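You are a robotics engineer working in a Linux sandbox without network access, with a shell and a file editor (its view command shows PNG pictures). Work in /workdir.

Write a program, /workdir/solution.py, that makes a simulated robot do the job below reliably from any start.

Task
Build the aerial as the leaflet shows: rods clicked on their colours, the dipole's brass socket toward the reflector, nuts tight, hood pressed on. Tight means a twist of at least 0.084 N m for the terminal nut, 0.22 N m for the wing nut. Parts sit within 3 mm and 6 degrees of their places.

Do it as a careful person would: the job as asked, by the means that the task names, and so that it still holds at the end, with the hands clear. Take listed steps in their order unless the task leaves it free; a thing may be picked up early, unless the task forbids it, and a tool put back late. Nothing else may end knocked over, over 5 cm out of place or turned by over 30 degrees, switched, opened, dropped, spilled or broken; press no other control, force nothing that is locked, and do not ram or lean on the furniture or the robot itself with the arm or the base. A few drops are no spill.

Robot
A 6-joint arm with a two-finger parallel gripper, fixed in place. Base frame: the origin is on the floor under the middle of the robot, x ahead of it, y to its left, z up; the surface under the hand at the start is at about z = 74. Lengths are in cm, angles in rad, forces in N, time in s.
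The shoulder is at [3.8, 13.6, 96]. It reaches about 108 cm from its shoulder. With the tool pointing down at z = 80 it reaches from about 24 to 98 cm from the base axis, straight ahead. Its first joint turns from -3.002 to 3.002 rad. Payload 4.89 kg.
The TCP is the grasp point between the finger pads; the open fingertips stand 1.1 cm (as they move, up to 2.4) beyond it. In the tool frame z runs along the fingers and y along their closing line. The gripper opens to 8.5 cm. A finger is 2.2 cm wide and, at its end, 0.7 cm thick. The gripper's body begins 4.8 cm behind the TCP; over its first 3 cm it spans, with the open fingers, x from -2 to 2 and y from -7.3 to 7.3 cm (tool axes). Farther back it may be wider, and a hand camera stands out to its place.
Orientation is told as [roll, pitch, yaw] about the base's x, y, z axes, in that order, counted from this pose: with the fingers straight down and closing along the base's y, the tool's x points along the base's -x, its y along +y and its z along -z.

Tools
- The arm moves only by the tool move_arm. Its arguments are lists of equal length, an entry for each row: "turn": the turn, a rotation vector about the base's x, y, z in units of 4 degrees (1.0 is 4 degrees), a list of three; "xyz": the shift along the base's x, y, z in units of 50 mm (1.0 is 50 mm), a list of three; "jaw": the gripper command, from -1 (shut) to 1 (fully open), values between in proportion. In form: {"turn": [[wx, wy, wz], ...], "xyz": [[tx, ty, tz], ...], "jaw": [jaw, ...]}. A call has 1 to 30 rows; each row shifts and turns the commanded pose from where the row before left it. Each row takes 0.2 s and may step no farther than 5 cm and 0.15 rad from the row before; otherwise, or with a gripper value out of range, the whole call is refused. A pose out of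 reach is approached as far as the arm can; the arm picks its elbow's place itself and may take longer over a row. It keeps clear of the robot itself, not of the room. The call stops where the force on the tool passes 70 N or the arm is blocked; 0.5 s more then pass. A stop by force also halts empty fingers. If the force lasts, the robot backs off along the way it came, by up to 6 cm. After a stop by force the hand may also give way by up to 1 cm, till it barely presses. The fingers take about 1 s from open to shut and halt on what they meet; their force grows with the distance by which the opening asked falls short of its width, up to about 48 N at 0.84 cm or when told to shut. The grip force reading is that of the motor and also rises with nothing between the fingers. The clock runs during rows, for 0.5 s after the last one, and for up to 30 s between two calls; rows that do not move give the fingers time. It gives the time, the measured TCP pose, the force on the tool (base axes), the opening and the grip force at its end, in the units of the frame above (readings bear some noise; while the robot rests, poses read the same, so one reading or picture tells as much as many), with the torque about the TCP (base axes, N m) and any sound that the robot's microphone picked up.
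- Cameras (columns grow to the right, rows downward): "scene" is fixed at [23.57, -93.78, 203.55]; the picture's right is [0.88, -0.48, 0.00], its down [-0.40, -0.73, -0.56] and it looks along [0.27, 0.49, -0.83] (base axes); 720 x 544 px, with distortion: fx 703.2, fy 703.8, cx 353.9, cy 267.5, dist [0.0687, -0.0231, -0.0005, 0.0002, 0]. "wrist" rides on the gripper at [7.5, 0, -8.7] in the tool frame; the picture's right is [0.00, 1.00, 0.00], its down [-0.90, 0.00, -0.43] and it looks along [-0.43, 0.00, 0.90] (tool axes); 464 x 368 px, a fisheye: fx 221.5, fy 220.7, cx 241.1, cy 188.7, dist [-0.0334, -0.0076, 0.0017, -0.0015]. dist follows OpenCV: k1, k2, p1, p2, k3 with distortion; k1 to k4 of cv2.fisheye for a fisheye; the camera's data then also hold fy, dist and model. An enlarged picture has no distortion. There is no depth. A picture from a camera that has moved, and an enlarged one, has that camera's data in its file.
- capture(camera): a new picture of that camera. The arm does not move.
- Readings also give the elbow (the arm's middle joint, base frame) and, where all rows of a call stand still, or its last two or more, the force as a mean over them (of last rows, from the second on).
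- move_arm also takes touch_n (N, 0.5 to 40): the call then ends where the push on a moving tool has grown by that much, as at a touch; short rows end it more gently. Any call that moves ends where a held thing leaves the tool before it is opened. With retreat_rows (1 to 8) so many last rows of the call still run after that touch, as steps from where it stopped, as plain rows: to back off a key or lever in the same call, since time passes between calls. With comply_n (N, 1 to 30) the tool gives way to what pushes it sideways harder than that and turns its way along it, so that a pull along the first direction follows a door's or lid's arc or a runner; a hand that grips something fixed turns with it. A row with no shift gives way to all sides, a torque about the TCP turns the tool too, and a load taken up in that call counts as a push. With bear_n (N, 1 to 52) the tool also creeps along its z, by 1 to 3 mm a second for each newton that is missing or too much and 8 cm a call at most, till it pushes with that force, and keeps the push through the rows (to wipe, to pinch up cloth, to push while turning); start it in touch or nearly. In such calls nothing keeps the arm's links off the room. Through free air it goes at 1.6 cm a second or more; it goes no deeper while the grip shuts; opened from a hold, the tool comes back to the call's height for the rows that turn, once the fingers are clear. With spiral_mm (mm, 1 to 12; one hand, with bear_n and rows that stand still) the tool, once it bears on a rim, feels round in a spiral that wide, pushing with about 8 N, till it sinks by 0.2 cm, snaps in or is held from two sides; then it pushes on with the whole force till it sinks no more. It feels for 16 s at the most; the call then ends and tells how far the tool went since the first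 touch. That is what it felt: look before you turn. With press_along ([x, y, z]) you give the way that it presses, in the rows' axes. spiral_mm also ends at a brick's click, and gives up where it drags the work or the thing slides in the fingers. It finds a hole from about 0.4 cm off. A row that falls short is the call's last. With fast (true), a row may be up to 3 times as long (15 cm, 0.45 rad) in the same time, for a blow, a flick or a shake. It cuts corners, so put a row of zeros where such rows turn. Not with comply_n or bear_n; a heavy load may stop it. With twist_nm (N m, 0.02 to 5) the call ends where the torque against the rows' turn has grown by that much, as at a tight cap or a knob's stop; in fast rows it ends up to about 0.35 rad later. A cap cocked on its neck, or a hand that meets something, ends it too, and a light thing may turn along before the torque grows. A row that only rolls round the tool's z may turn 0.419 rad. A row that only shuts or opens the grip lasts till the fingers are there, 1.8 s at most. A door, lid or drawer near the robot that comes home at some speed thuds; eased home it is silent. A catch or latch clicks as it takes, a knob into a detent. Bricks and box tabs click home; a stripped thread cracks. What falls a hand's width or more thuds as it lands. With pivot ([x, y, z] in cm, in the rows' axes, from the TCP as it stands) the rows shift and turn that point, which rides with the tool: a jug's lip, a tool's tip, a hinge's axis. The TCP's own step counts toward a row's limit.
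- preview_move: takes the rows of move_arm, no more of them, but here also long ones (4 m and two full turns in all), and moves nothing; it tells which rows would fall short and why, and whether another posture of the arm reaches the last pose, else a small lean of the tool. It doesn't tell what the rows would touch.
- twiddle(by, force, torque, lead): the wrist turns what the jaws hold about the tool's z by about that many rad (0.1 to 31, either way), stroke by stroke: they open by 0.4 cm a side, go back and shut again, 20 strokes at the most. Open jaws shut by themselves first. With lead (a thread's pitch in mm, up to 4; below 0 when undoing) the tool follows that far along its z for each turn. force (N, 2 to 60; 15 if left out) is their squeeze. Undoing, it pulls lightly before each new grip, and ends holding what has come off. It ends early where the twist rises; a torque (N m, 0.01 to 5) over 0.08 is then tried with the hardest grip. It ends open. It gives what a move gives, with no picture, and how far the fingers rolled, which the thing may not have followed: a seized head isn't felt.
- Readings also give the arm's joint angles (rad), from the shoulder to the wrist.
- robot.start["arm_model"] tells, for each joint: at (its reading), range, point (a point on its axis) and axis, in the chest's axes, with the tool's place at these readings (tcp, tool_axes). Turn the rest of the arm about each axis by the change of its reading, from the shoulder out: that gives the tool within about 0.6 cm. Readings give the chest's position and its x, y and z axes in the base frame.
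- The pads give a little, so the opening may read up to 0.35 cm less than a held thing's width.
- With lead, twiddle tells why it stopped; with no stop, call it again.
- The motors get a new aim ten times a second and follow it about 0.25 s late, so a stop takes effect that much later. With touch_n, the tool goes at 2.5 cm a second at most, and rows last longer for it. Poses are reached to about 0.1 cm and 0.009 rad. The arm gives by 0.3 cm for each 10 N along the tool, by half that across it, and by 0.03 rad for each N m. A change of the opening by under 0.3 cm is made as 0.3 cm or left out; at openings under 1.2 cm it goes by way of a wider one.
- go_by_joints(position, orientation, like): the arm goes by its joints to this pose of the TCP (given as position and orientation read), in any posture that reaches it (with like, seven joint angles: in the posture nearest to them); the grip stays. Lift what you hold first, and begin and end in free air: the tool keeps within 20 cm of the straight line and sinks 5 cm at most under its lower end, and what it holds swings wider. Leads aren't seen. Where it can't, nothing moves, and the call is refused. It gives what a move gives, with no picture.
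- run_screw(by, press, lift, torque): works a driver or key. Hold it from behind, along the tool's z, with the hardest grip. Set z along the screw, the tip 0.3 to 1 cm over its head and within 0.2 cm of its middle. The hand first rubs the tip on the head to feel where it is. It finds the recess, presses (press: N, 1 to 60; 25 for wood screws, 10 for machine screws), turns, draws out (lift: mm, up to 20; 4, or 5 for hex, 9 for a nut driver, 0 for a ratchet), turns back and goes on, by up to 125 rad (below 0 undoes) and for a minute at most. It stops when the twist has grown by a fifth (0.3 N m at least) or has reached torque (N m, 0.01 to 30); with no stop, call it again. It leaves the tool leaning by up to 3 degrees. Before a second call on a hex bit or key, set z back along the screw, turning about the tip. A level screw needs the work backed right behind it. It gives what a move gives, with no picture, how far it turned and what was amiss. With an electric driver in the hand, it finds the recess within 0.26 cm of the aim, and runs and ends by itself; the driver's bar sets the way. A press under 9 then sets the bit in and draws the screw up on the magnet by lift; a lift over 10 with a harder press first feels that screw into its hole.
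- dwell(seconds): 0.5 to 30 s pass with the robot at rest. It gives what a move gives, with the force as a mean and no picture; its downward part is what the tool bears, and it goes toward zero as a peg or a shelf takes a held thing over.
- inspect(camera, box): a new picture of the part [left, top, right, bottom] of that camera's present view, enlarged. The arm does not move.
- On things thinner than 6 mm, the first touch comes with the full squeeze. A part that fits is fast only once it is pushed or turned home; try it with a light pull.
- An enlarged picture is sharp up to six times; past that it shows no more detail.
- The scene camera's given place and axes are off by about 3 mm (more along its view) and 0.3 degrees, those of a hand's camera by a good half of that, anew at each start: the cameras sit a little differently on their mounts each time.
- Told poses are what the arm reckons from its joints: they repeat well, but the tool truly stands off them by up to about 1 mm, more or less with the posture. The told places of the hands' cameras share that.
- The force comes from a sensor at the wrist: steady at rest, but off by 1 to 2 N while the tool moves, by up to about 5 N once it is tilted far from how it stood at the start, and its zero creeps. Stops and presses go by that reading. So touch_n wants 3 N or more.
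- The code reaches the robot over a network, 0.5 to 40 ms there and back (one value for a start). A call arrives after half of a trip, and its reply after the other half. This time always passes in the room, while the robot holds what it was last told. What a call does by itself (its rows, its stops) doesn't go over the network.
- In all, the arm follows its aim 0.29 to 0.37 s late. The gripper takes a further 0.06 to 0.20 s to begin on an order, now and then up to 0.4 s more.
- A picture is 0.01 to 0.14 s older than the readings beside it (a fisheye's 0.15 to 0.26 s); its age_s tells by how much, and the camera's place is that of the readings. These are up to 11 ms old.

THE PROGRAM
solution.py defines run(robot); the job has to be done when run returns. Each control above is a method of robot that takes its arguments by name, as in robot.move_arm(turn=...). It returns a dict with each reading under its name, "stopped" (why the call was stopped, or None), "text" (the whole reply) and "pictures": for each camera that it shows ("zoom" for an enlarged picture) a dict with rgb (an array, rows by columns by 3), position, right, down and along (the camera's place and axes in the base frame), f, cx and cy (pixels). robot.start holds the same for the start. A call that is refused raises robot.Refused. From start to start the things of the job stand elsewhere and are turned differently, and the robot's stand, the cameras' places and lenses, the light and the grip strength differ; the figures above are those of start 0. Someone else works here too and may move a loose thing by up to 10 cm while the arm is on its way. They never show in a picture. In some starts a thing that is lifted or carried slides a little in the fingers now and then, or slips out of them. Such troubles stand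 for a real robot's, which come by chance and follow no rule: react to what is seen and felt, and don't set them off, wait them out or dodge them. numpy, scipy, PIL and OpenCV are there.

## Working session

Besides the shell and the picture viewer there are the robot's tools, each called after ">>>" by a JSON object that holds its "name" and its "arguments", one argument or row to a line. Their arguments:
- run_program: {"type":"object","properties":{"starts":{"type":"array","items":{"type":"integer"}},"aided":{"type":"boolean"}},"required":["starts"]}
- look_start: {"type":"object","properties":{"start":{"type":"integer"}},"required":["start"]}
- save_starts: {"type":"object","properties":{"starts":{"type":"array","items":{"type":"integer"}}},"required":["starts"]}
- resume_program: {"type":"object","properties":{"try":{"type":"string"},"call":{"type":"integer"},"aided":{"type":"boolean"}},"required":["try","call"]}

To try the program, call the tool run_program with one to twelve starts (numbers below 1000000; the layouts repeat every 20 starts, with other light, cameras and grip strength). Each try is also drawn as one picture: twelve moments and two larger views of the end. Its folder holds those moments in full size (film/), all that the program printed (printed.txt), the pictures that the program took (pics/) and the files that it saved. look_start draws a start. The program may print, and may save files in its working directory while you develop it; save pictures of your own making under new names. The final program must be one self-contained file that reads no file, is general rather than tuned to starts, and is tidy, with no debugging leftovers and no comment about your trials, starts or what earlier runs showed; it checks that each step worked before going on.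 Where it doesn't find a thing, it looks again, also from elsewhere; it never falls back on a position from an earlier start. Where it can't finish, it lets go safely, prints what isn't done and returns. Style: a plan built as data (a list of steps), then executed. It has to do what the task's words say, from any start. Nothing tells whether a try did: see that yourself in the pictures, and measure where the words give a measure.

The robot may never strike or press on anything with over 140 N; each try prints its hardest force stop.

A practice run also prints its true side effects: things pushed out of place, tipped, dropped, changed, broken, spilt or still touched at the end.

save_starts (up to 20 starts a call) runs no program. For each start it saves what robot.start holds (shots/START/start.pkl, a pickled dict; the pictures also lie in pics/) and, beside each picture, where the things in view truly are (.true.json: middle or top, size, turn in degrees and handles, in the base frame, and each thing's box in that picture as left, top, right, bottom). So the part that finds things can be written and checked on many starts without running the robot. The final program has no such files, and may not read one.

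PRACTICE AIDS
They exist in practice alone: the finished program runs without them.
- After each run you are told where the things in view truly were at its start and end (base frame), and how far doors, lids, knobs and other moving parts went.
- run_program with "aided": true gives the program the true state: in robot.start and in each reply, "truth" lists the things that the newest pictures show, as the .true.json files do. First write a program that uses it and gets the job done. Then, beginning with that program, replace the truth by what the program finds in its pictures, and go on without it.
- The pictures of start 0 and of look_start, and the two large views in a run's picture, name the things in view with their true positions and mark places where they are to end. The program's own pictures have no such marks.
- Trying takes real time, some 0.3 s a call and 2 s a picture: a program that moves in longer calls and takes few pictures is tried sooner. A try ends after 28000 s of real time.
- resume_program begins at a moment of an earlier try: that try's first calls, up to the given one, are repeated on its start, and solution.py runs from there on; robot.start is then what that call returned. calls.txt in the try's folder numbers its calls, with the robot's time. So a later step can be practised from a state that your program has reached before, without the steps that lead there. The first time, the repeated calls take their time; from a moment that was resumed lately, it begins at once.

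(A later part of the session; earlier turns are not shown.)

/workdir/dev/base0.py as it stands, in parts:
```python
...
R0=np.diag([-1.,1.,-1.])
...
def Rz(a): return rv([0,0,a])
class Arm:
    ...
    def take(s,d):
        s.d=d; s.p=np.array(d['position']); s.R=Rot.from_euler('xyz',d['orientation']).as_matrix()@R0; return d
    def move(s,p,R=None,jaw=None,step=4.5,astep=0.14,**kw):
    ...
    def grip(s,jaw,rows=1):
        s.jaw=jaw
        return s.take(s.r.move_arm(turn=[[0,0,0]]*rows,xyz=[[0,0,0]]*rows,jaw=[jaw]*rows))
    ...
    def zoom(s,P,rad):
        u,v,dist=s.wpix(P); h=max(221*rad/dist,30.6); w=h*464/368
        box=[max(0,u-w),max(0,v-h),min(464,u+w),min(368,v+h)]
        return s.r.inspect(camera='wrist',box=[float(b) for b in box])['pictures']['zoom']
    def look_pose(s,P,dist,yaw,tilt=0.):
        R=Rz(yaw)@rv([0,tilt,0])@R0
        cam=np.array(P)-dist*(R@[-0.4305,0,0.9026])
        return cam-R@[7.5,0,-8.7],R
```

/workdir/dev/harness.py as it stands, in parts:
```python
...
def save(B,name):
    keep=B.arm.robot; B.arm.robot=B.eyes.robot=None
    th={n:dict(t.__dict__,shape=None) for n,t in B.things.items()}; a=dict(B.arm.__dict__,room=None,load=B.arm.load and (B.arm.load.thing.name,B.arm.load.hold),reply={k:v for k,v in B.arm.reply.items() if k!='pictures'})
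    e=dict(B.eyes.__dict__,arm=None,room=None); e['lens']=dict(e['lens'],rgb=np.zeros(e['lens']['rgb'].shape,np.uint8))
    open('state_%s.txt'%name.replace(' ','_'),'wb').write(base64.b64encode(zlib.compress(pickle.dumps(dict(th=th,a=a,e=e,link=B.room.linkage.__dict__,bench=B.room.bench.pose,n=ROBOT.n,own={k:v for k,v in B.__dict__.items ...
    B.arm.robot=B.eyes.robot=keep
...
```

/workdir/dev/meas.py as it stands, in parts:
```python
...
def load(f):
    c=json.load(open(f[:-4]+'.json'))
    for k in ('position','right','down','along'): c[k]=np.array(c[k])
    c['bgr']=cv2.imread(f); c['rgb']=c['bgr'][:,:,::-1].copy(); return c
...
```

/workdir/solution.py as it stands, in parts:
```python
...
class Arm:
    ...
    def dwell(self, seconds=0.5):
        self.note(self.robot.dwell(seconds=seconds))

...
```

>>> {"name": "run_program", "arguments": {
  "starts": [1053,1054,1055,1056,1057,1058]
}}

```text
start 1053: the program ran to its end; ended at 1377 s after 907 calls; force stops 0; side effects: none; picture: runs/086_start1053/film.png
truly, at the start (base frame, cm): 
truly, at the end (base frame, cm): reflector bar middle [56.3, 2.7, 79.8], turned 90.0 degrees; wing nut middle [56.3, 2.8, 81.7], turned -114.0 degrees; folded dipole middle [56.3, -4.5, 81.0], turned -89.0 degrees; weather hood middle [56.3, -5.0, 83.1], turned 91.0 degrees; director rod middle [56.3, -11.5, 80.3], turned 90.0 degrees; director rod middle [56.3, -17.0, 80.3], turned -90.0 degrees; director rod middle [56.3, -22.5, 80.3], turned 90.0 degrees; director rod middle [56.3, -28.0, 80.3], turned 91.0 degrees; director rod middle [56.3, -33.5, 80.3], turned -90.0 degrees; short batten middle [52.8, -45.0, 75.2], turned -90.0 degrees; narrow board middle [52.5, -57.0, 74.4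], turned -89.0 degrees; leaflet middle [88.6, -8.2, 87.3], turned -89.0 degrees
make_room, reflector: the red rod slipped out of the fingers
make_room, reflector: the yellow rod slipped out of the fingers
lay_on, reflector: the reflector slipped out of the fingers
The aerial is built.

start 1054: the program ran to its end; ended at 1593 s after 1041 calls; force stops 0; side effects: none; picture: runs/086_start1054/film.png
truly, at the start (base frame, cm): reflector bar middle [57.3, 30.7, 75.5], turned 109.0 degrees; balun board middle [77.9, -8.9, 74.6], turned 151.0 degrees; wing nut middle [51.7, 15.1, 74.7], turned 104.0 degrees; folded dipole middle [68.7, 5.9, 76.3], turned 175.0 degrees; terminal nut middle [81.1, 32.2, 74.6], turned 86.0 degrees; terminal nut middle [66.0, 25.2, 75.2], turned -85.0 degrees; weather hood middle [104.0, 10.3, 75.9], turned -23.0 degrees; director rod middle [38.1, 64.2, 76.7], turned -45.0 degrees; director rod middle [37.4, 34.0, 75.0], turned 34.0 degrees; director rod middle [46.9, 54.1, 75.0], turned 32.0 degrees; director rod middle [37.4, 75.3, 75.0], turned 100.0 degrees; director rod middle [21.9, 69.1, 75.0], turned 166.0 degrees; short batten middle [75.5, 11.5, 75.2], turned -44.0 degrees
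truly, at the end (base frame, cm): reflector bar middle [44.9, 48.8, 79.8], turned 135.0 degrees; wing nut middle [44.9, 48.9, 81.7], turned 126.0 degrees; folded dipole middle [50.1, 43.7, 81.0], turned -45.0 degrees; weather hood middle [50.4, 43.4, 83.1], turned 134.0 degrees; director rod middle [55.0, 38.8, 80.3], turned 136.0 degrees; director rod middle [58.9, 34.9, 80.3], turned -45.0 degrees; director rod middle [62.8, 31.0, 80.3], turned -45.0 degrees; director rod middle [66.7, 27.1, 80.3], turned 135.0 degrees; director rod middle [70.6, 23.2, 80.3], turned 135.0 degrees; short batten middle [75.5, 11.5, 75.2], turned -44.0 degrees; narrow board middle [92.1, 7.1, 74.4], turned -55.0 degrees; leaflet middle [79.5, 57.8, 87.3], turned -37.0 degrees
screw_on, second nut: the red rod slipped out of the fingers
click_on, yellow rod: the yellow rod slipped out of the fingers
The aerial is built.

start 1055: the program ran to its end; ended at 2170 s after 1372 calls; force stops 0; side effects: none; picture: runs/086_start1055/film.png
truly, at the start (base frame, cm): reflector bar middle [45.0, -6.9, 75.0], turned 79.0 degrees; balun board middle [31.7, -55.9, 75.2], turned -1.0 degrees; wing nut middle [43.4, -54.6, 74.7], turned 126.0 degrees; folded dipole middle [40.3, -24.5, 76.1], turned 77.0 degrees; terminal nut middle [54.8, -61.8, 74.6], turned -136.0 degrees; terminal nut middle [63.3, -59.2, 74.6], turned -130.0 degrees; weather hood middle [73.3, -37.0, 75.4], turned -91.0 degrees; director rod middle [32.6, 20.1, 75.5], turned -157.0 degrees; director rod middle [37.3, 37.8, 75.1], turned 125.0 degrees; director rod middle [39.1, 16.5, 76.7], turned -81.0 degrees; director rod middle [57.3, 4.9, 75.0], turned 40.0 degrees; director rod middle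 [33.6, 12.0, 75.0], turned -85.0 degrees; short batten middle [45.1, -34.9, 75.2], turned -87.0 degrees; narrow board middle [43.5, -49.3, 74.4], turned -78.0 degrees
truly, at the end (base frame, cm): reflector bar middle [51.3, 7.8, 79.8], turned 90.0 degrees; wing nut middle [51.3, 7.8, 81.7], turned -104.0 degrees; folded dipole middle [51.3, 0.5, 81.0], turned -90.0 degrees; weather hood middle [51.3, 0.0, 83.1], turned -90.0 degrees; director rod middle [51.3, -6.5, 80.3], turned -90.0 degrees; director rod middle [51.3, -12.0, 80.3], turned 90.0 degrees; director rod middle [51.3, -17.5, 80.3], turned 90.0 degrees; director rod middle [51.3, -23.0, 80.3], turned 90.0 degrees; director rod middle [51.3, -28.5, 80.3], turned 90.0 degrees; short batten middle [45.1, -34.9, 75.2], turned -87.0 degrees; narrow board middle [43.5, -49.3, 74.4], turned -78.0 degrees; leaflet middle [80.2, -2.3, 87.3], turned -106.0 degrees
screw_on, wing nut: the fingers did not close on the wing nut as they should
screw_on, wing nut: the fingers did not close on the wing nut as they should
screw_on, first nut: the first nut slipped out of the fingers
screw_on, first nut: the first nut slipped out of the fingers
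click_on, yellow rod: the yellow rod slipped out of the fingers
click_on, yellow rod: the yellow rod slipped out of the fingers
click_on, blue rod: the fingers met something on their way to the blue rod
click_on, blue rod: the blue rod slipped out of the fingers
click_on, blue rod: the blue rod slipped out of the fingers
The aerial is built.

start 1056: the program ran to its end; ended at 1390 s after 899 calls; force stops 0; side effects: none; picture: runs/086_start1056/film.png
truly, at the start (base frame, cm): 
truly, at the end (base frame, cm): reflector bar middle [63.0, -37.8, 79.8], turned -136.0 degrees; wing nut middle [63.0, -37.8, 81.7], turned 41.0 degrees; folded dipole middle [57.8, -43.0, 81.0], turned -134.0 degrees; weather hood middle [57.5, -43.3, 83.1], turned 46.0 degrees; director rod middle [52.9, -47.9, 80.3], turned -135.0 degrees; director rod middle [49.0, -51.8, 80.3], turned -135.0 degrees; director rod middle [45.1, -55.7, 80.3], turned 45.0 degrees; director rod middle [41.2, -59.6, 80.3], turned 45.0 degrees; director rod middle [37.3, -63.5, 80.3], turned 45.0 degrees; short batten middle [23.8, -67.8, 75.2], turned -128.0 degrees; narrow board middle [16.8, -82.8, 74.4], turned -139.0 degrees; leaflet middle [72.8, -69.1, 87.3], turned -134.0 degrees
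lay_on, reflector: the fingers did not close on the reflector as they should
The aerial is built.

start 1057: the program ran to its end; ended at 1457 s after 953 calls; force stops 0; side effects: none; picture: runs/086_start1057/film.png
truly, at the start (base frame, cm): reflector bar middle [40.9, -5.1, 75.0], turned -22.0 degrees; balun board middle [57.5, -58.1, 74.6], turned -38.0 degrees; wing nut middle [38.5, -23.0, 74.7], turned -119.0 degrees; folded dipole middle [44.9, -38.7, 77.3], turned -87.0 degrees; terminal nut middle [39.8, -54.0, 74.6], turned -166.0 degrees; terminal nut middle [59.6, -37.7, 74.6], turned -4.0 degrees; weather hood middle [65.1, -29.2, 75.4], turned 69.0 degrees; director rod middle [60.1, 2.6, 75.0], turned 59.0 degrees; director rod middle [35.0, 47.7, 75.0], turned 77.0 degrees; director rod middle [41.6, 22.5, 75.0], turned 163.0 degrees; director rod middle [57.8, 24.7, 75.0], turned -20.0 degrees; director rod middle [55.0, 39.8, 75.0], turned 1.0 degrees; short batten middle [44.8, -36.4, 75.2], turned -87.0 degrees; leaflet middle [83.8, -5.9, 87.3], turned -83.0 degrees
truly, at the end (base frame, cm): reflector bar middle [51.3, 12.7, 79.8], turned 90.0 degrees; wing nut middle [51.3, 12.8, 81.7], turned -99.0 degrees; folded dipole middle [51.3, 5.5, 81.0], turned -90.0 degrees; weather hood middle [51.3, 5.0, 83.1], turned 90.0 degrees; director rod middle [51.3, -1.5, 80.3], turned 89.0 degrees; director rod middle [51.3, -7.0, 80.3], turned -90.0 degrees; director rod middle [51.3, -12.5, 80.3], turned -90.0 degrees; director rod middle [51.3, -18.0, 80.3], turned 90.0 degrees; director rod middle [51.3, -23.5, 80.3], turned 90.0 degrees; short batten middle [44.8, -36.5, 75.2], turned -87.0 degrees; narrow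 board middle [48.3, -46.8, 74.4], turned -90.0 degrees; leaflet middle [83.8, -5.9, 87.3], turned -83.0 degrees
screw_on, first nut: the first nut has moved
screw_on, second nut: the second nut slipped out of the fingers
click_on, red rod: the red rod slipped out of the fingers
The aerial is built.

start 1058: the program ran to its end; ended at 1304 s after 898 calls; force stops 0; side effects: none; picture: runs/086_start1058/film.png
truly, at the start (base frame, cm): 
truly, at the end (base frame, cm): reflector bar middle [56.3, 2.9, 79.8], turned -91.0 degrees; wing nut middle [56.3, 2.8, 81.7], turned -124.0 degrees; folded dipole middle [56.3, -4.5, 81.0], turned -90.0 degrees; weather hood middle [56.3, -5.0, 83.1], turned 90.0 degrees; director rod middle [56.3, -11.5, 80.3], turned 90.0 degrees; director rod middle [56.3, -17.0, 80.3], turned 90.0 degrees; director rod middle [56.3, -22.5, 80.3], turned 90.0 degrees; director rod middle [56.3, -28.0, 80.3], turned 90.0 degrees; director rod middle [56.3, -33.5, 80.3], turned -90.0 degrees; short batten middle [49.8, -46.2, 75.2], turned -80.0 degrees; narrow board middle [53.3, -56.8, 74.4], turned -90.0 degrees; leaflet middle [87.6, -15.7, 87.3], turned -78.0 degrees
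make_room, reflector: the fingers did not close on the red rod as they should
The aerial is built.
```

```bash
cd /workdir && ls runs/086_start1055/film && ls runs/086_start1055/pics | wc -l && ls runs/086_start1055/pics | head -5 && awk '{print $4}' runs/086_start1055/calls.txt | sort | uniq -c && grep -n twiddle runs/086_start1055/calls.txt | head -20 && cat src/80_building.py
```

```text
00_0s.png
01_69s.png
02_125s.png
03_207s.png
04_344s.png
05_528s.png
06_736s.png
07_1008s.png
08_1241s.png
09_1529s.png
10_1785s.png
11_2170s.png
886
000_scene.json
000_scene.png
000_wrist.json
000_wrist.png
003_zoom.json
     46 dwell
    441 inspect
    885 move_arm
# ---------------------------------------------------------------- building

THINGS = [*FLAT, "dipole", *(colour + " rod" for colour in ROD_LENGTHS), "reflector", "hood", "balun",
          "first nut", "second nut", "wing nut"]

# How high above its seat each part first meets the aerial, below what height it is caught there, and below what height it has
# gone down beside it. A part that is farther aside than ASTRAY has missed its seat, too.
HEIGHTS = {"reflector": (1.8, 0.4, -0.5), "wing nut": (1.0, 0.85, 0.2), "dipole": (1.2, 0.6, -0.5), "balun": (1.05, 0.4, -0.5),
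           "nut": (0.9, 0.82, 0.2), "hood": (2.3, 0.42, -0.5), **{colour + " rod": (1.2, 0.6, -0.5) for colour in ROD_LENGTHS}}
ASTRAY = 0.6

# The parts that nothing guides along the boom while they are let down.
STRADDLING = ["dipole", *(colour + " rod" for colour in ROD_LENGTHS)]

# How the fingers drive a nut: the height of their tips above its seat at the first stroke and at the last, their opening while
# they drive and while they go back, the play before the nut follows, the fewest strokes and the twist to reach (N m).
# They work the wing nut as a fork round its hub.
Drive = namedtuple("Drive", "first_tips tips shut loose play strokes twist")
DRIVES = {"wing nut": Drive(0.5, 0.37, 1.7, 4.7, 0.49, 1, 0.33), "nut": Drive(1.7, 1.36, 0.4, 2.3, 1.2, 8, 0.11)}

# Readings of the last joint: the highest from which a nut's first turn fits in, where strokes end, and where a binding one may.
THREAD_START, STROKE_END, ROLL_END = -0.3, 1.9, 2.75

# Forces (N): the hardest press on a clip, and the sideways push from which a twist isn't the nut's but that of something beside it.
HARDEST_PRESS, RUBBING = 56, 10


class Builder:
    """The steps of the job. Each checks its result, and raises Setback if it has to be tried anew."""

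    def __init__(self, robot):
        kinds = {"first nut": "nut", "second nut": "nut"}
        self.things = {name: Thing(name, kinds.get(name)) for name in THINGS}
        self.room = Room(Linkage(robot.start), self.things)
        self.arm = Arm(robot, self.room)
        self.eyes, self.planner = Eyes(robot, self.arm, self.room), Planner(self.room)
        self.hands = Hands(self.arm, self.eyes, self.planner)

    def find(self, jig):
        """Surveys the bench and measures the jig."""
        views = self.eyes.begin()
        if jig.pose is None or self.things["leaflet"].pose is None:
            raise Setback("the jig or the leaflet is not to be seen")
        self.eyes.calibrate(views)
        jig.built = True
        for name in SEATS:
            if self.things[name].pose is None or self.things[name].shape.radius < 2.5:
                self.eyes.locate(self.things[name])

    def covered_by(self, element):
        """The loose parts on the aerial's site that an element would make hard to get at."""
        place = carry(self.room.seat_of(element), element.shape.outline)
        outlines = {t: carry(t.pose, t.shape.outline) for t in self.room.others(element) if t.name in SEATS and not t.built}
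        return [t for t, outline in outlines.items()
                if self.room.off_site(outline).min() < 0.5 and cdist(outline[:, :2], place[:, :2]).min() < 8]

    def make_room(self, element):
        """Takes away the parts that an element would cover."""
        for _ in SEATS:
            for part in self.covered_by(element)[:1]:
                self.eyes.locate(part)
                self.hands.put_aside(part)

    def offset(self, seat):
        """Where the load stands, seen from a seat."""
        return (inv(seat) @ self.arm.tool @ self.arm.load.hold)[:3, 3]

    def bring(self, part):
        """Fetches a part and lets it down on its seat till it is caught there; returns the seat turned to suit."""
        arm, (entry, caught, missed) = self.arm, HEIGHTS[part.kind]
        seat = self.hands.fetch(part, self.room.seat_of(part))
        if part.kind in DRIVES:
            seat = seat @ pose(axes=rot(max(arm.roll(self.hands.tool_for(seat)) - THREAD_START + 0.05, 0) * Z))
        self.hands.hover(seat, entry + 0.4)
        ways, aim = np.array([part.kind not in STRADDLING, 1, 0]), seat
        for _ in range(4):
            arm.move(self.hands.tool_for(aim, -0.05), step=0.2, touch_n=5, loaded=True)
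            arm.check_load()
            *aside, height = self.offset(seat)
            if height < missed or np.hypot(*aside) > ASTRAY:
                break
            if height < caught:
                return seat
            arm.move(arm.aim, rest=9, bear_n=8, spiral_mm=4, press_along=[0, 0, -1])
            arm.check_load()
            if self.offset(seat)[2] < missed:
                break
            aim = seat @ pose(self.offset(seat) * ways)
            arm.move(self.hands.tool_for(aim, self.offset(seat)[2] + 0.25), loaded=True)
        raise Setback("the %s does not go onto its seat" % part.name)

    def lay_on(self, part):
        """Leaves a part lying in its seat."""
        self.hands.let_go(self.bring(part))
        if not self.eyes.still_there(part):
            raise Setback("the %s does not stay in its seat" % part.name)
        part.built = True

    def click_on(self, part):
        """Lays a part in its seat and presses on its middle with the shut fingers, harder and harder till it snaps."""
        arm = self.arm
        if not part.built:
            arm.heard = ""
            self.lay_on(part)
        upright = rot(swing_onto(arm.aim[:3, 2], -Z)) @ arm.aim[:3, :3]
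        above = pose(part.pose[:3, 3] + (part.shape.high[2] + fingertip(0) + 1.0) * Z, upright)
        arm.set_jaws(0)
        arm.travel(above)
        arm.move(shifted(above, -2.4 * Z), step=0.2, touch_n=3, loaded=True)
        for _ in range(14):
            if "snap" not in arm.heard and arm.force[2] < HARDEST_PRESS:
                arm.move(shifted(arm.aim, -0.2 * Z), rest=1, loaded=True)
        arm.move(shifted(above, 1.5 * Z), step=1.5)
        if arm.heard.rfind("snap") <= arm.heard.rfind("pop"):
            part.built = False
            raise Setback("the %s does not click" % part.name)

    def regain(self, nut):
        """Feels whether a nut sits on its stud already, as it may after a setback, and if so grips it there."""
        arm, drive, place = self.arm, DRIVES[nut.kind], self.room.seat_of(nut)[:3, 3]
        tools = twins("nut", pose(place + (drive.tips + fingertip(drive.shut)) * Z, TOOL_DOWN))
        tool = tools[self.planner.reach_cost(tools).argmin()]
        nut.pose, nut.built = None, False
        arm.spread()
        arm.set_jaws(drive.loose, 3)
        arm.travel(shifted(tool, 3.5 * Z))
        if arm.move(tool, step=0.5, touch_n=5) and arm.set_jaws(0.4, 5) > 0.9:
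            axes = tool[:3, :3] @ TOOL_DOWN @ rot((arm.opening > 2.5) * np.pi / 2 * Z)
            arm.load, arm.gripped = Load(nut, inv(arm.tool) @ pose(place + HEIGHTS[nut.kind][1] * Z, axes)), arm.opening
        else:
            arm.set_jaws(drive.loose)
            arm.move(shifted(tool, 3.5 * Z))

    def start_thread(self, nut):
        """Turns a nut on its stud under a light push till the thread holds it against a light pull."""
        arm = self.arm
        for _ in range(3):
            arm.roll_by(min(THREAD_START - arm.roll(), 0), 0.2, loaded=True)
            arm.check_load()
            arm.roll_by(STROKE_END - THREAD_START, 0.15, bear_n=4)
            arm.check_load()
            bearing = arm.tool
            arm.move(shifted(bearing, 0.5 * Z), step=0.17, rest=1, loaded=True)
            arm.check_load()
            held = arm.tool[2, 3] - bearing[2, 3] < 0.18
            arm.move(shifted(bearing, 0.1 * Z), step=0.2, loaded=True)
            if held:
                nut.pose, nut.built, arm.load = pose(self.room.seat_of(nut)[:3, 3], (bearing @ arm.load.hold)[:3, :3]), True, None
                return
        raise Setback("the thread does not take the %s" % nut.name)

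    def stroke(self, nut, centre, binds):
        """Takes a nut afresh and turns it, in small steps once it binds; returns the twists of these steps, sorted."""
        arm, drive, twists = self.arm, DRIVES[nut.kind], [0.0] * 3
        arm.move(pose(centre, arm.aim[:3, :3]))
        square = arm.roll() - np.arctan2(*(inv(nut.pose) @ arm.aim)[:2, 1])
        arm.roll_by((square + ROLL_END) % np.pi - ROLL_END - arm.roll(), rest=2)
        zero = arm.torque[2]
        arm.set_jaws(drive.shut)
        binds = (binds or not arm.roll_by(STROKE_END - arm.roll(), twist_nm=0.7 * drive.twist, loaded=True)
                 or arm.torque[2] - zero > 0.6 * drive.twist)
        while binds and arm.roll() < ROLL_END and twists[-3] < drive.twist and np.hypot(*arm.force[:2]) < RUBBING:
            arm.move(pose(centre, arm.aim[:3, :3] @ rot(0.1 * Z)), rest=1, loaded=True)
            bisect.insort(twists, arm.torque[2] - zero)
        nut.pose = pose(nut.pose[:3, 3], rot(drive.play * Z) @ arm.aim[:3, :3] @ TOOL_DOWN)
        arm.set_jaws(drive.loose)
        return twists

    def tighten(self, nut):
        """Drives a nut down its thread till three readings of one stroke show it tight."""
        arm, drive, twists = self.arm, DRIVES[nut.kind], [0.0]
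        axis = np.r_[arm.tool[:2, 3], nut.pose[2, 3] + fingertip(drive.shut)]
        arm.set_jaws(drive.loose)
        arm.move(arm.aim, rest=1)
        for count in range(1, 21):
            tips = np.interp(count, (1, 8), (drive.first_tips, drive.tips))
            twists = self.stroke(nut, axis + tips * Z, twists[-1] > 0.6 * drive.twist)
            if count >= drive.strokes and twists[-3] >= drive.twist:
                break
        arm.move(shifted(arm.aim, 3.5 * Z), step=1.2)
        if twists[-3] < drive.twist:
            raise Setback("the %s does not come tight" % nut.name)

    def screw_on(self, nut):
        if nut.built or nut.pose is None:
            self.regain(nut)
        if not self.arm.load:
            self.bring(nut)
        self.start_thread(nut)
        self.tighten(nut)

    def withdraw(self, jig):
        self.arm.spread()
        self.arm.travel(self.room.raised(self.arm.aim, 22, FULL_OPENING, None))
```

```bash
cd /workdir && timeout 120 python3 - <<'P'
import glob
from PIL import Image, ImageDraw
runs=sorted(glob.glob('runs/085_*')+glob.glob('runs/086_*'))
W,H=520,330
M=Image.new('RGB',(W*3,H*4))
for i,r in enumerate(runs):
    im=Image.open(r+'/film.png').convert('RGB')
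    c=im.crop((715,600,1215,930)).resize((W,H))
    ImageDraw.Draw(c).text((4,4),r[-4:],fill=(255,255,255))
    M.paste(c,((i%3)*W,(i//3)*H))
M.save('tmp/m1.png')
print(Image.open(glob.glob(runs[0]+'/film/11_*')[0]).size)
P
```

```text
(640, 400)
```

View /workdir/tmp/m1.png

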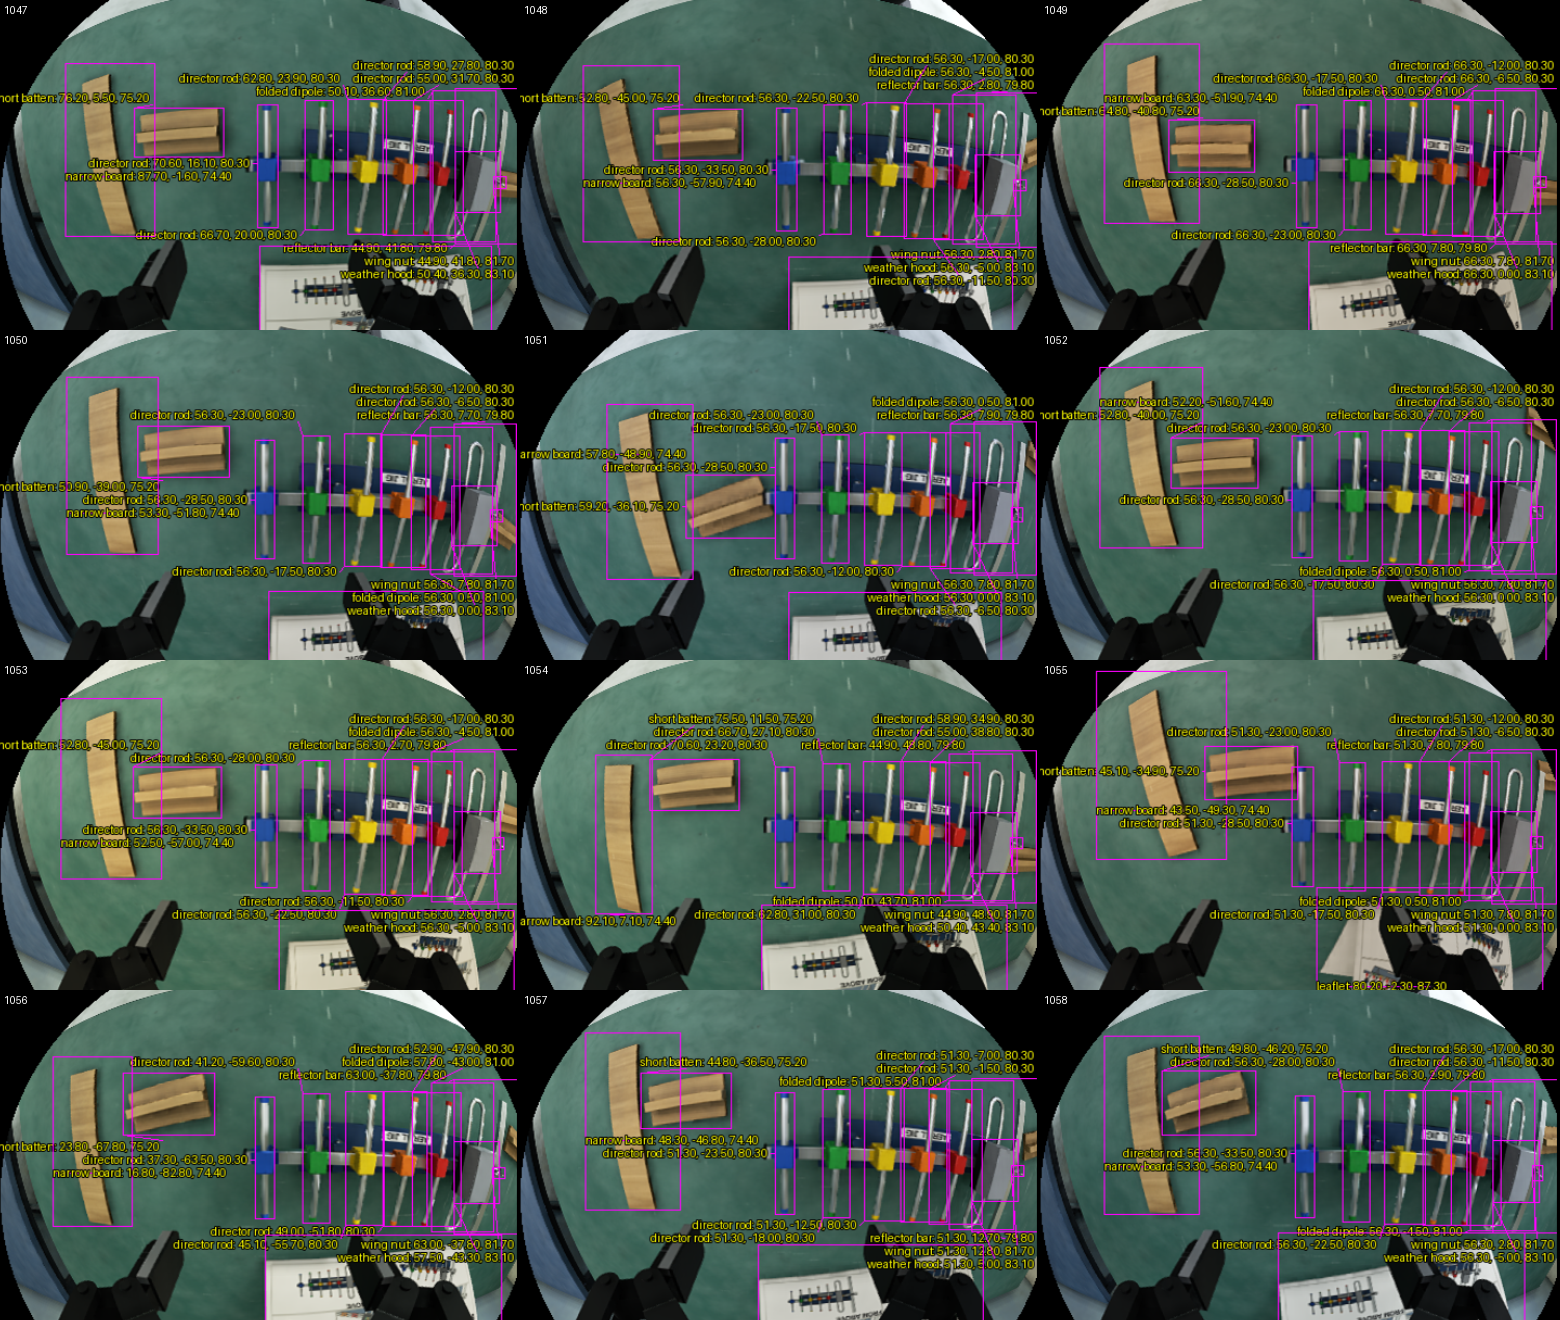

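```bash
cd /workdir && cat runs/086_start1055/pics/003_zoom.json | head -c 600; echo; cat > dev/t90.py <<'P'
import glob,json,sys,numpy as np
from PIL import Image, ImageDraw
HOOD={1047:(50.4,36.3),1048:(56.3,-5),1049:(66.3,0),1050:(56.3,0),1051:(56.3,0),1052:(56.3,0),1053:(56.3,-5),1054:(50.4,43.4),1055:(51.3,0),1056:(57.5,-43.3),1057:(51.3,5),1058:(56.3,-5)}
for r in sorted(glob.glob('runs/085_*')+glob.glob('runs/086_*')):
    n=int(r[-4:]); p=np.r_[HOOD[n],82.5]; out=[]
    for f in sorted(glob.glob(r+'/pics/*_zoom.json'),key=lambda f:int(f.split('/')[-1].split('_')[0])):
        j=json.load(open(f)); d=p-np.array(j['position']); z=d@j['along']
        if z<=0: continue
        u,v=j['cx']+j['f']*(d@j['right'])/z,j['cy']+j['f']*(d@j['down'])/z
        m=j['f']*2/z
        if m<u<464-m and m<v<464-m: out.append(int(f.split('/')[-1].split('_')[0]))
    print(n,out)
P
timeout 100 python3 dev/t90.py | cut -c1-420
```

```text
{"position": [39.68, -30.01, 115.66], "right": [0.6671, 0.7449, 0.0019], "down": [0.6715, -0.6023, 0.4316], "along": [0.3227, -0.2867, -0.9021], "f": 233.3, "cx": 233.3, "cy": 376.3, "age_s": 0.211}
1047 [22, 24, 38, 39, 41, 42, 44, 45, 52, 55, 57, 116, 122, 190, 362, 368, 398, 404, 445, 533, 546, 550, 552, 669, 675]
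1048 [3, 6, 38, 39, 41, 42, 44, 45, 49, 52, 55, 57, 486, 495, 502, 531, 537, 577, 760, 766]
1049 [20, 22, 38, 39, 41, 42, 44, 45, 49, 52, 55, 57, 96, 114, 118, 121, 306, 317, 347, 354, 394, 599, 605]
1050 [3, 6, 18, 39, 40, 42, 43, 45, 46, 53, 58, 116, 120, 123, 313, 319, 348, 354, 394, 601, 607, 785, 787, 797]
1051 [3, 6, 39, 40, 42, 43, 45, 46, 53, 58, 117, 120, 124, 352, 381, 392, 433, 617, 623]
1052 [3, 6, 38, 39, 41, 42, 44, 45, 52, 57, 90, 96, 162, 164, 170, 173, 175, 393, 403, 411, 429, 435, 456, 457, 459, 460, 462, 463, 465, 468, 471, 481, 487, 514, 520, 561, 743, 749]
1053 [13, 15, 23, 25, 39, 40, 42, 43, 45, 46, 53, 58, 91, 94, 97, 182, 188, 190, 368, 375, 403, 415, 478, 685, 691]
1054 [20, 22, 39, 40, 42, 43, 45, 46, 53, 58, 123, 308, 320, 342, 348, 411, 662, 668, 681, 691, 699, 899, 902]
1055 [13, 23, 26, 40, 41, 43, 44, 46, 47, 54, 59, 93, 100, 145, 148, 151, 434, 445, 474, 485, 536, 555, 627, 637, 646, 731, 917, 923, 1103, 1115, 1117, 1127, 1160, 1162, 1174, 1300, 1302, 1366, 1368, 1378]
1056 [3, 6, 38, 39, 41, 42, 44, 45, 52, 57, 90, 96, 237, 248, 372, 391, 414, 425, 452, 457, 497, 681, 692]
1057 [3, 15, 25, 39, 40, 42, 43, 45, 46, 53, 58, 91, 94, 97, 143, 147, 150, 311, 317, 344, 356, 419, 531, 541, 549, 557, 689, 695, 728, 738, 746, 749, 755]
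1058 [22, 24, 38, 39, 41, 42, 44, 45, 49, 52, 55, 57, 90, 93, 96, 108, 112, 115, 191, 366, 372, 403, 409, 471, 673, 680]
```

```bash
cd /workdir && cat dev/base0.py && cat dev/peek.py && sed -n 1,40p src/30_arm.py && awk 'NR>=740 && NR<=925' runs/086_start1055/calls.txt | awk '{printf "%s:%s:%s ", $1,$2,substr($4,1,2)}' | fold -w 200
```

```text
import json, time, pickle, os
import numpy as np, cv2
from scipy.spatial.transform import Rotation as Rot
R0=np.diag([-1.,1.,-1.])
def rv(v): return Rot.from_rotvec(v).as_matrix()
def Rz(a): return rv([0,0,a])
class Arm:
    def __init__(s,robot):
        s.r=robot; s.jaw=1.0; s.take(robot.start)
    def take(s,d):
        s.d=d; s.p=np.array(d['position']); s.R=Rot.from_euler('xyz',d['orientation']).as_matrix()@R0; return d
    def move(s,p,R=None,jaw=None,step=4.5,astep=0.14,**kw):
        R=s.R if R is None else R
        if jaw is not None: s.jaw=jaw
        dp=np.array(p)-s.p; w=Rot.from_matrix(R@s.R.T).as_rotvec()
        n=int(max(1,np.ceil(np.linalg.norm(dp)/step),np.ceil(np.linalg.norm(w)/astep)))
        k=n
        while k>0:
            m=min(k,30); k-=m
            d=s.take(s.r.move_arm(turn=[list(w/n/np.radians(4))]*m,xyz=[list(dp/n/5)]*m,jaw=[s.jaw]*m,**kw))
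            if d['stopped']: print('STOP',d['text']); break
        return d
    def grip(s,jaw,rows=1):
        s.jaw=jaw
        return s.take(s.r.move_arm(turn=[[0,0,0]]*rows,xyz=[[0,0,0]]*rows,jaw=[jaw]*rows))
    def wpix(s,P):
        c=s.R.T@(np.array(P)-s.p)-np.array([7.5,0,-8.7])
        v=np.array([c[1],c@[-0.9026,0,-0.4305],c@[-0.4305,0,0.9026]])
        r=np.hypot(v[0],v[1]); th=np.arctan2(r,v[2]); td=th*(1-0.0334*th**2-0.0076*th**4)
        return 241.1+221.5*td*v[0]/r,188.7+220.7*td*v[1]/r,np.linalg.norm(v)
    def zoom(s,P,rad):
        u,v,dist=s.wpix(P); h=max(221*rad/dist,30.6); w=h*464/368
        box=[max(0,u-w),max(0,v-h),min(464,u+w),min(368,v+h)]
        return s.r.inspect(camera='wrist',box=[float(b) for b in box])['pictures']['zoom']
    def look_pose(s,P,dist,yaw,tilt=0.):
        R=Rz(yaw)@rv([0,tilt,0])@R0
        cam=np.array(P)-dist*(R@[-0.4305,0,0.9026])
        return cam-R@[7.5,0,-8.7],R
def run(robot):
    s=robot.start
    print({k:s[k] for k in ('t','position','orientation','wrist_force','moment','opening','grasp_force','stopped') if k in s}, s.get('heard'))
    print(s['text'][:700])
    robot.inspect(camera='wrist',box=[161,110,321,270])
    robot.capture(camera='scene')
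# ---------------------------------------------------------------- the arm

FULL_OPENING = 8.53


def fingertip(opening):
    """How far the fingertips stand beyond the TCP at an opening."""
    return np.sqrt(5.715 ** 2 - (opening / 2 - 0.52) ** 2) - 3.275


class Setback(Exception):
    """Something did not go as planned; the step may be tried anew."""


class Arm:
    """Moves the tool and keeps track of its commanded pose (aim), its measured pose (tool) and its load."""

    def __init__(self, robot, room):
        self.robot, self.room = robot, room
        self.jaw, self.load, self.gripped, self.heard = 1.0, None, 0.0, ""
        self.note(robot.start)
        self.aim, self.trust = self.tool, 4

    def note(self, reply):
        self.reply = reply
        self.tool = pose(reply["position"], Rotation.from_euler("xyz", reply["orientation"]).as_matrix() @ TOOL_DOWN)
        self.opening = reply["opening"]
        self.force = np.array(reply["wrist_force"], float)
        self.torque = np.array(reply["moment"], float)
        self.heard += str(reply.get("heard", ""))

    def rows(self, poses):
        before = np.concatenate([self.aim[None], poses[:-1]])
        turns = rotvec(poses[:, :3, :3] @ np.swapaxes(before[:, :3, :3], 1, 2))
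        return dict(turn=(turns / np.radians(4)).tolist(), xyz=((poses - before)[:, :3, 3] / 5).tolist(),
                    jaw=[self.jaw] * len(poses))

    def move(self, *goals, step=4.5, swing=0.14, rest=0, loaded=False, **options):
        """Goes through the goals in straight lines; tells whether it got to the last."""
        poses = np.concatenate([line(a, b, step, swing) for a, b in zip((self.aim,) + goals, goals)]
740:1211.0:mo 741:1212.1:mo 742:1213.6:mo 743:1214.9:mo 744:1221.8:mo 745:1227.7:mo 746:1227.7:in 747:1227.8:in 748:1229.7:mo 749:1229.8:in 750:1229.8:in 751:1231.8:mo 752:1231.8:in 753:1231.8:in 754:
1234.7:mo 755:1238.6:mo 756:1238.7:in 757:1241.2:mo 758:1243.2:mo 759:1244.3:mo 760:1248.8:mo 761:1248.9:in 762:1249.8:mo 763:1252.4:mo 764:1253.4:dw 765:1255.1:mo 766:1256.5:mo 767:1259.0:mo 768:1259
.0:in 769:1259.1:in 770:1261.0:mo 771:1261.1:in 772:1261.1:in 773:1263.1:mo 774:1263.1:in 775:1263.2:in 776:1266.0:mo 777:1267.7:mo 778:1267.7:in 779:1270.3:mo 780:1272.2:mo 781:1273.3:mo 782:1279.3:m
o 783:1279.3:in 784:1280.3:mo 785:1282.1:mo 786:1283.1:dw 787:1284.2:mo 788:1288.2:mo 789:1289.7:mo 790:1290.8:mo 791:1292.7:mo 792:1293.9:mo 793:1294.8:mo 794:1297.5:mo 795:1299.2:mo 796:1302.1:mo 79
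7:1304.2:mo 798:1305.1:mo 799:1308.7:mo 800:1310.4:mo 801:1314.7:mo 802:1316.2:mo 803:1317.2:mo 804:1320.7:mo 805:1322.4:mo 806:1325.9:mo 807:1327.2:mo 808:1328.2:mo 809:1331.7:mo 810:1333.4:mo 811:13
37.3:mo 812:1339.1:mo 813:1340.0:mo 814:1343.5:mo 815:1345.3:mo 816:1348.8:mo 817:1350.7:mo 818:1351.7:mo 819:1355.2:mo 820:1356.9:mo 821:1360.0:mo 822:1361.8:mo 823:1362.7:mo 824:1366.2:mo 825:1367.9
:mo 826:1371.6:mo 827:1372.9:mo 828:1373.8:mo 829:1377.3:mo 830:1379.0:mo 831:1382.6:mo 832:1384.1:mo 833:1385.0:mo 834:1388.5:mo 835:1390.3:mo 836:1392.3:mo 837:1393.4:mo 838:1394.5:mo 839:1395.7:mo 
840:1397.0:mo 841:1398.3:mo 842:1405.1:mo 843:1407.5:mo 844:1407.5:in 845:1407.5:in 846:1409.5:mo 847:1409.5:in 848:1409.6:in 849:1416.4:mo 850:1418.7:mo 851:1418.8:in 852:1418.8:in 853:1422.1:mo 854:
1425.4:mo 855:1425.4:in 856:1428.0:mo 857:1429.7:mo 858:1430.8:mo 859:1437.7:mo 860:1440.8:mo 861:1440.9:in 862:1441.9:mo 863:1445.4:mo 864:1446.4:dw 865:1448.3:mo 866:1449.7:mo 867:1449.7:in 868:1451
.7:mo 869:1453.0:mo 870:1455.0:mo 871:1456.2:mo 872:1457.3:mo 873:1458.4:mo 874:1459.5:mo 875:1460.7:mo 876:1461.8:mo 877:1463.1:mo 878:1468.2:mo 879:1468.3:in 880:1468.3:in 881:1470.3:mo 882:1470.3:i
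n 883:1470.4:in 884:1472.3:mo 885:1472.3:in 886:1472.4:in 887:1475.7:mo 888:1478.1:mo 889:1478.1:in 890:1480.7:mo 891:1482.6:mo 892:1483.7:mo 893:1489.5:mo 894:1489.5:in 895:1490.5:mo 896:1492.9:mo 89
7:1493.9:dw 898:1495.7:mo 899:1497.0:mo 900:1502.1:mo 901:1502.2:in 902:1502.2:in 903:1504.2:mo 904:1504.2:in 905:1504.3:in 906:1506.2:mo 907:1506.3:in 908:1506.3:in 909:1509.8:mo 910:1512.7:mo 911:15
12.7:in 912:1515.3:mo 913:1517.2:mo 914:1518.5:mo 915:1522.9:mo 916:1522.9:in 917:1524.0:mo 918:1526.5:mo 919:1527.5:dw 920:1529.3:mo 921:1530.6:mo 922:1533.1:mo 923:1533.2:in 924:1533.2:in 925:1535.2
:mo 
```

```bash
cd /workdir && grep -n "SEATS = " -A6 src/20_shapes.py | cut -c1-220; cat > dev/s_look.py <<'P'
def run(robot):
    a=Arm(robot); a.jaw=a.d['opening']/4.265-1
    print(a.p,a.d['orientation'],a.d['opening'])
    a.move(a.p+[0,0,8]); a.grip(1,4)
    a.move(*a.look_pose(np.array([51.3,3,82]),18,np.arctan2(-a.R[1,0],-a.R[0,0])))
    a.zoom([51.3,2,82],7)
P
cat dev/base0.py dev/s_look.py > solution.py
```

```text
224:SEATS = {"reflector": (STUD_X, 0, BOOM_TOP), "wing nut": (STUD_X, 0, 6.8), "dipole": (0, 0, BOOM_TOP), "balun": (0, 0, 8.0),
225-         "first nut": (0, -2.1, 8.16), "second nut": (0, 2.1, 8.16), "hood": (0, 0, 7.6),
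226-         **{colour + " rod": (STATIONS[colour], 0, BOOM_TOP) for colour in ROD_LENGTHS}}
```

>>> {"name": "resume_program", "arguments": {
  "try": "086_start1055",
  "call": 841
}}

```text
start 1055: the program ran to its end; ended at 1403 s after 4 calls; force stops 0; side effects: none; picture: runs/087_start1055/film.png
truly, at the start (base frame, cm): reflector bar middle [45.0, -6.9, 75.0], turned 79.0 degrees; balun board middle [31.7, -55.9, 75.2], turned -1.0 degrees; wing nut middle [43.4, -54.6, 74.7], turned 126.0 degrees; folded dipole middle [40.3, -24.5, 76.1], turned 77.0 degrees; terminal nut middle [54.8, -61.8, 74.6], turned -136.0 degrees; terminal nut middle [63.3, -59.2, 74.6], turned -130.0 degrees; weather hood middle [73.3, -37.0, 75.4], turned -91.0 degrees; director rod middle [32.6, 20.1, 75.5], turned -157.0 degrees; director rod middle [37.3, 37.8, 75.1], turned 125.0 degrees; director rod middle [39.1, 16.5, 76.7], turned -81.0 degrees; director rod middle [57.3, 4.9, 75.0], turned 40.0 degrees; director rod middle [33.6, 12.0, 75.0], turned -85.0 degrees; short batten middle [45.1, -34.9, 75.2], turned -87.0 degrees; narrow board middle [43.5, -49.3, 74.4], turned -78.0 degrees
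truly, at the end (base frame, cm): reflector bar middle [51.3, 7.8, 79.8], turned 90.0 degrees; balun board middle [51.3, -0.1, 82.7], turned 90.0 degrees; wing nut middle [51.3, 7.8, 81.7], turned -104.0 degrees; folded dipole middle [51.3, 0.5, 81.0], turned -90.0 degrees; terminal nut middle [49.2, 0.0, 83.1], turned 1.0 degrees; terminal nut middle [53.4, 0.0, 83.1], turned 153.0 degrees; weather hood middle [73.3, -37.0, 75.4], turned -91.0 degrees; director rod middle [40.9, -64.1, 75.5], turned 134.0 degrees; director rod middle [37.3, 37.8, 75.1], turned 125.0 degrees; director rod middle [39.1, 16.5, 76.7], turned -81.0 degrees; director rod middle [58.7, 29.1, 75.5], turned -165.0 degrees; director rod middle [46.6, 40.9, 75.0], turned 15.0 degrees; leaflet middle [80.2, -2.3, 87.3], turned -106.0 degrees; long batten middle [37.6, 25.4, 75.2], turned -81.0 degrees; short batten middle [45.1, -34.9, 75.2], turned -87.0 degrees
[5.333e+01 3.000e-02 8.939e+01] [-0.002, 0.011, -0.164] 2.31
```

```bash
cd /workdir && cat > dev/s_twist.py <<'P'
def tip(op): return np.sqrt(5.715**2-(op/2-0.52)**2)-3.275
def load(a,name,p,R,loose,shut,goal):
    a.grip(loose/4.265-1,4); a.move(p+[0,0,3.5],R); a.move(p,R,step=0.7); a.grip(a.jaw,3)
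    zero=a.d['moment'][2]; a.grip(shut/4.265-1,7); out=[]
    for i in range(40):
        a.r.move_arm(turn=[[0,0,-0.03/np.radians(4)],[0,0,0]],xyz=[[0,0,0]]*2,jaw=[a.jaw]*2)
        d=a.take(a.r.dwell(seconds=0.5)); out.append(round(d['moment'][2]-zero,3))
        if out[-1]>=goal: break
    print(name,out)
    a.grip(loose/4.265-1,5); a.move(a.p+[0,0,3.5])
def run(robot):
    a=Arm(robot); a.jaw=a.d['opening']/4.265-1; p=a.p-[0,0,3.5]; R=Rz(1.5)@a.R
    load(a,'second',p,R,2.3,0.4,0.09)
    load(a,'first',p-[4.2,0,0],R,2.3,0.4,0.09)
    a.move(a.p+[0,0,2])
    load(a,'wing',np.array([p[0]-2.1,7.8,80.8+0.37+tip(1.7)]),Rz(np.radians(76))@R0,4.7,1.7,0.23)
    a.move(a.p+[0,0,8]); a.grip(1,4)
    a.move(*a.look_pose(np.array([51.3,3,82]),18,0.))
    a.zoom([51.3,2,82],7)
P
cat dev/base0.py dev/s_twist.py > solution.py
```

```text
(no output)
```

>>> {"name": "resume_program", "arguments": {
  "try": "086_start1055",
  "call": 841
}}

```text
start 1055: the program ran to its end; ended at 1513 s after 92 calls; force stops 0; side effects: none; picture: runs/088_start1055/film.png
truly, at the start (base frame, cm): reflector bar middle [45.0, -6.9, 75.0], turned 79.0 degrees; balun board middle [31.7, -55.9, 75.2], turned -1.0 degrees; wing nut middle [43.4, -54.6, 74.7], turned 126.0 degrees; folded dipole middle [40.3, -24.5, 76.1], turned 77.0 degrees; terminal nut middle [54.8, -61.8, 74.6], turned -136.0 degrees; terminal nut middle [63.3, -59.2, 74.6], turned -130.0 degrees; weather hood middle [73.3, -37.0, 75.4], turned -91.0 degrees; director rod middle [32.6, 20.1, 75.5], turned -157.0 degrees; director rod middle [37.3, 37.8, 75.1], turned 125.0 degrees; director rod middle [39.1, 16.5, 76.7], turned -81.0 degrees; director rod middle [57.3, 4.9, 75.0], turned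 40.0 degrees; director rod middle [33.6, 12.0, 75.0], turned -85.0 degrees; short batten middle [45.1, -34.9, 75.2], turned -87.0 degrees; narrow board middle [43.5, -49.3, 74.4], turned -78.0 degrees
truly, at the end (base frame, cm): reflector bar middle [51.3, 7.8, 79.8], turned 90.0 degrees; balun board middle [51.3, -0.1, 82.7], turned 90.0 degrees; wing nut middle [51.3, 7.8, 81.7], turned -116.0 degrees; folded dipole middle [51.3, 0.5, 81.0], turned -90.0 degrees; terminal nut middle [49.2, 0.0, 83.1], turned 0.0 degrees; terminal nut middle [53.4, 0.0, 83.1], turned 153.0 degrees; weather hood middle [73.3, -37.0, 75.4], turned -91.0 degrees; director rod middle [40.9, -64.1, 75.5], turned 134.0 degrees; director rod middle [37.3, 37.8, 75.1], turned 125.0 degrees; director rod middle [39.1, 16.5, 76.7], turned -81.0 degrees; director rod middle [58.7, 29.1, 75.5], turned -165.0 degrees; director rod middle [46.6, 40.9, 75.0], turned 15.0 degrees; leaflet middle [80.2, -2.3, 87.3], turned -106.0 degrees; long batten middle [37.6, 25.4, 75.2], turned -81.0 degrees; short batten middle [45.1, -34.9, 75.2], turned -87.0 degrees
second [0.09]
first [0.0, -0.03, 0.0, 0.05, 0.06, 0.07, 0.09]
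wing [0.0, 0.0, -0.01, 0.01, 0.0, 0.0, -0.01, 0.0, 0.0, 0.0, 0.0, 0.01, -0.01, 0.01, -0.01, -0.01, 0.0, 0.01, 0.01, 0.1, -0.01, 0.01, 0.08, 0.18, 0.94]
```

```bash
cd /workdir && cat > dev/s_twist.py <<'P'
def tip(op): return np.sqrt(5.715**2-(op/2-0.52)**2)-3.275
def load(a,name,p,R,loose,shut,goal):
    a.grip(loose/4.265-1,4); a.move(p+[0,0,3.5],R); a.move(p,R,step=0.7); a.grip(a.jaw,3)
    zero=a.d['moment'][2]; a.grip(shut/4.265-1,7); print(a.p,a.d['orientation'],a.d['opening'],a.d['wrist_force'],a.d['moment'])
    for i in range(STEPS):
        d=a.take(a.r.move_arm(turn=[[0,0,-0.03/np.radians(4)],[0,0,0]],xyz=[[0,0,0]]*2,jaw=[a.jaw]*2))
        if i>13: print(i+1,d['orientation'][2],round(d['moment'][2]-zero,3),d['wrist_force'],d['opening'],d.get('heard'))
        if d['moment'][2]-zero>=goal: break
    a.zoom([51.3,7.8,81.7],3)
    a.grip(loose/4.265-1,5); a.move(a.p+[0,0,3.5])
def run(robot):
    a=Arm(robot); a.jaw=a.d['opening']/4.265-1; p=a.p-[0,0,3.5]
    a.move(a.p+[0,0,2])
    load(a,'wing',np.array([p[0]-2.1,7.8,80.8+0.37+tip(1.7)]),Rz(np.radians(76))@R0,4.7,1.7,0.22)
    a.move(a.p+[0,0,8]); a.grip(1,4)
    a.move(*a.look_pose(np.array([51.3,3,82]),18,0.))
STEPS=30
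P
cat dev/base0.py dev/s_twist.py > solution.py
```

```text
(no output)
```

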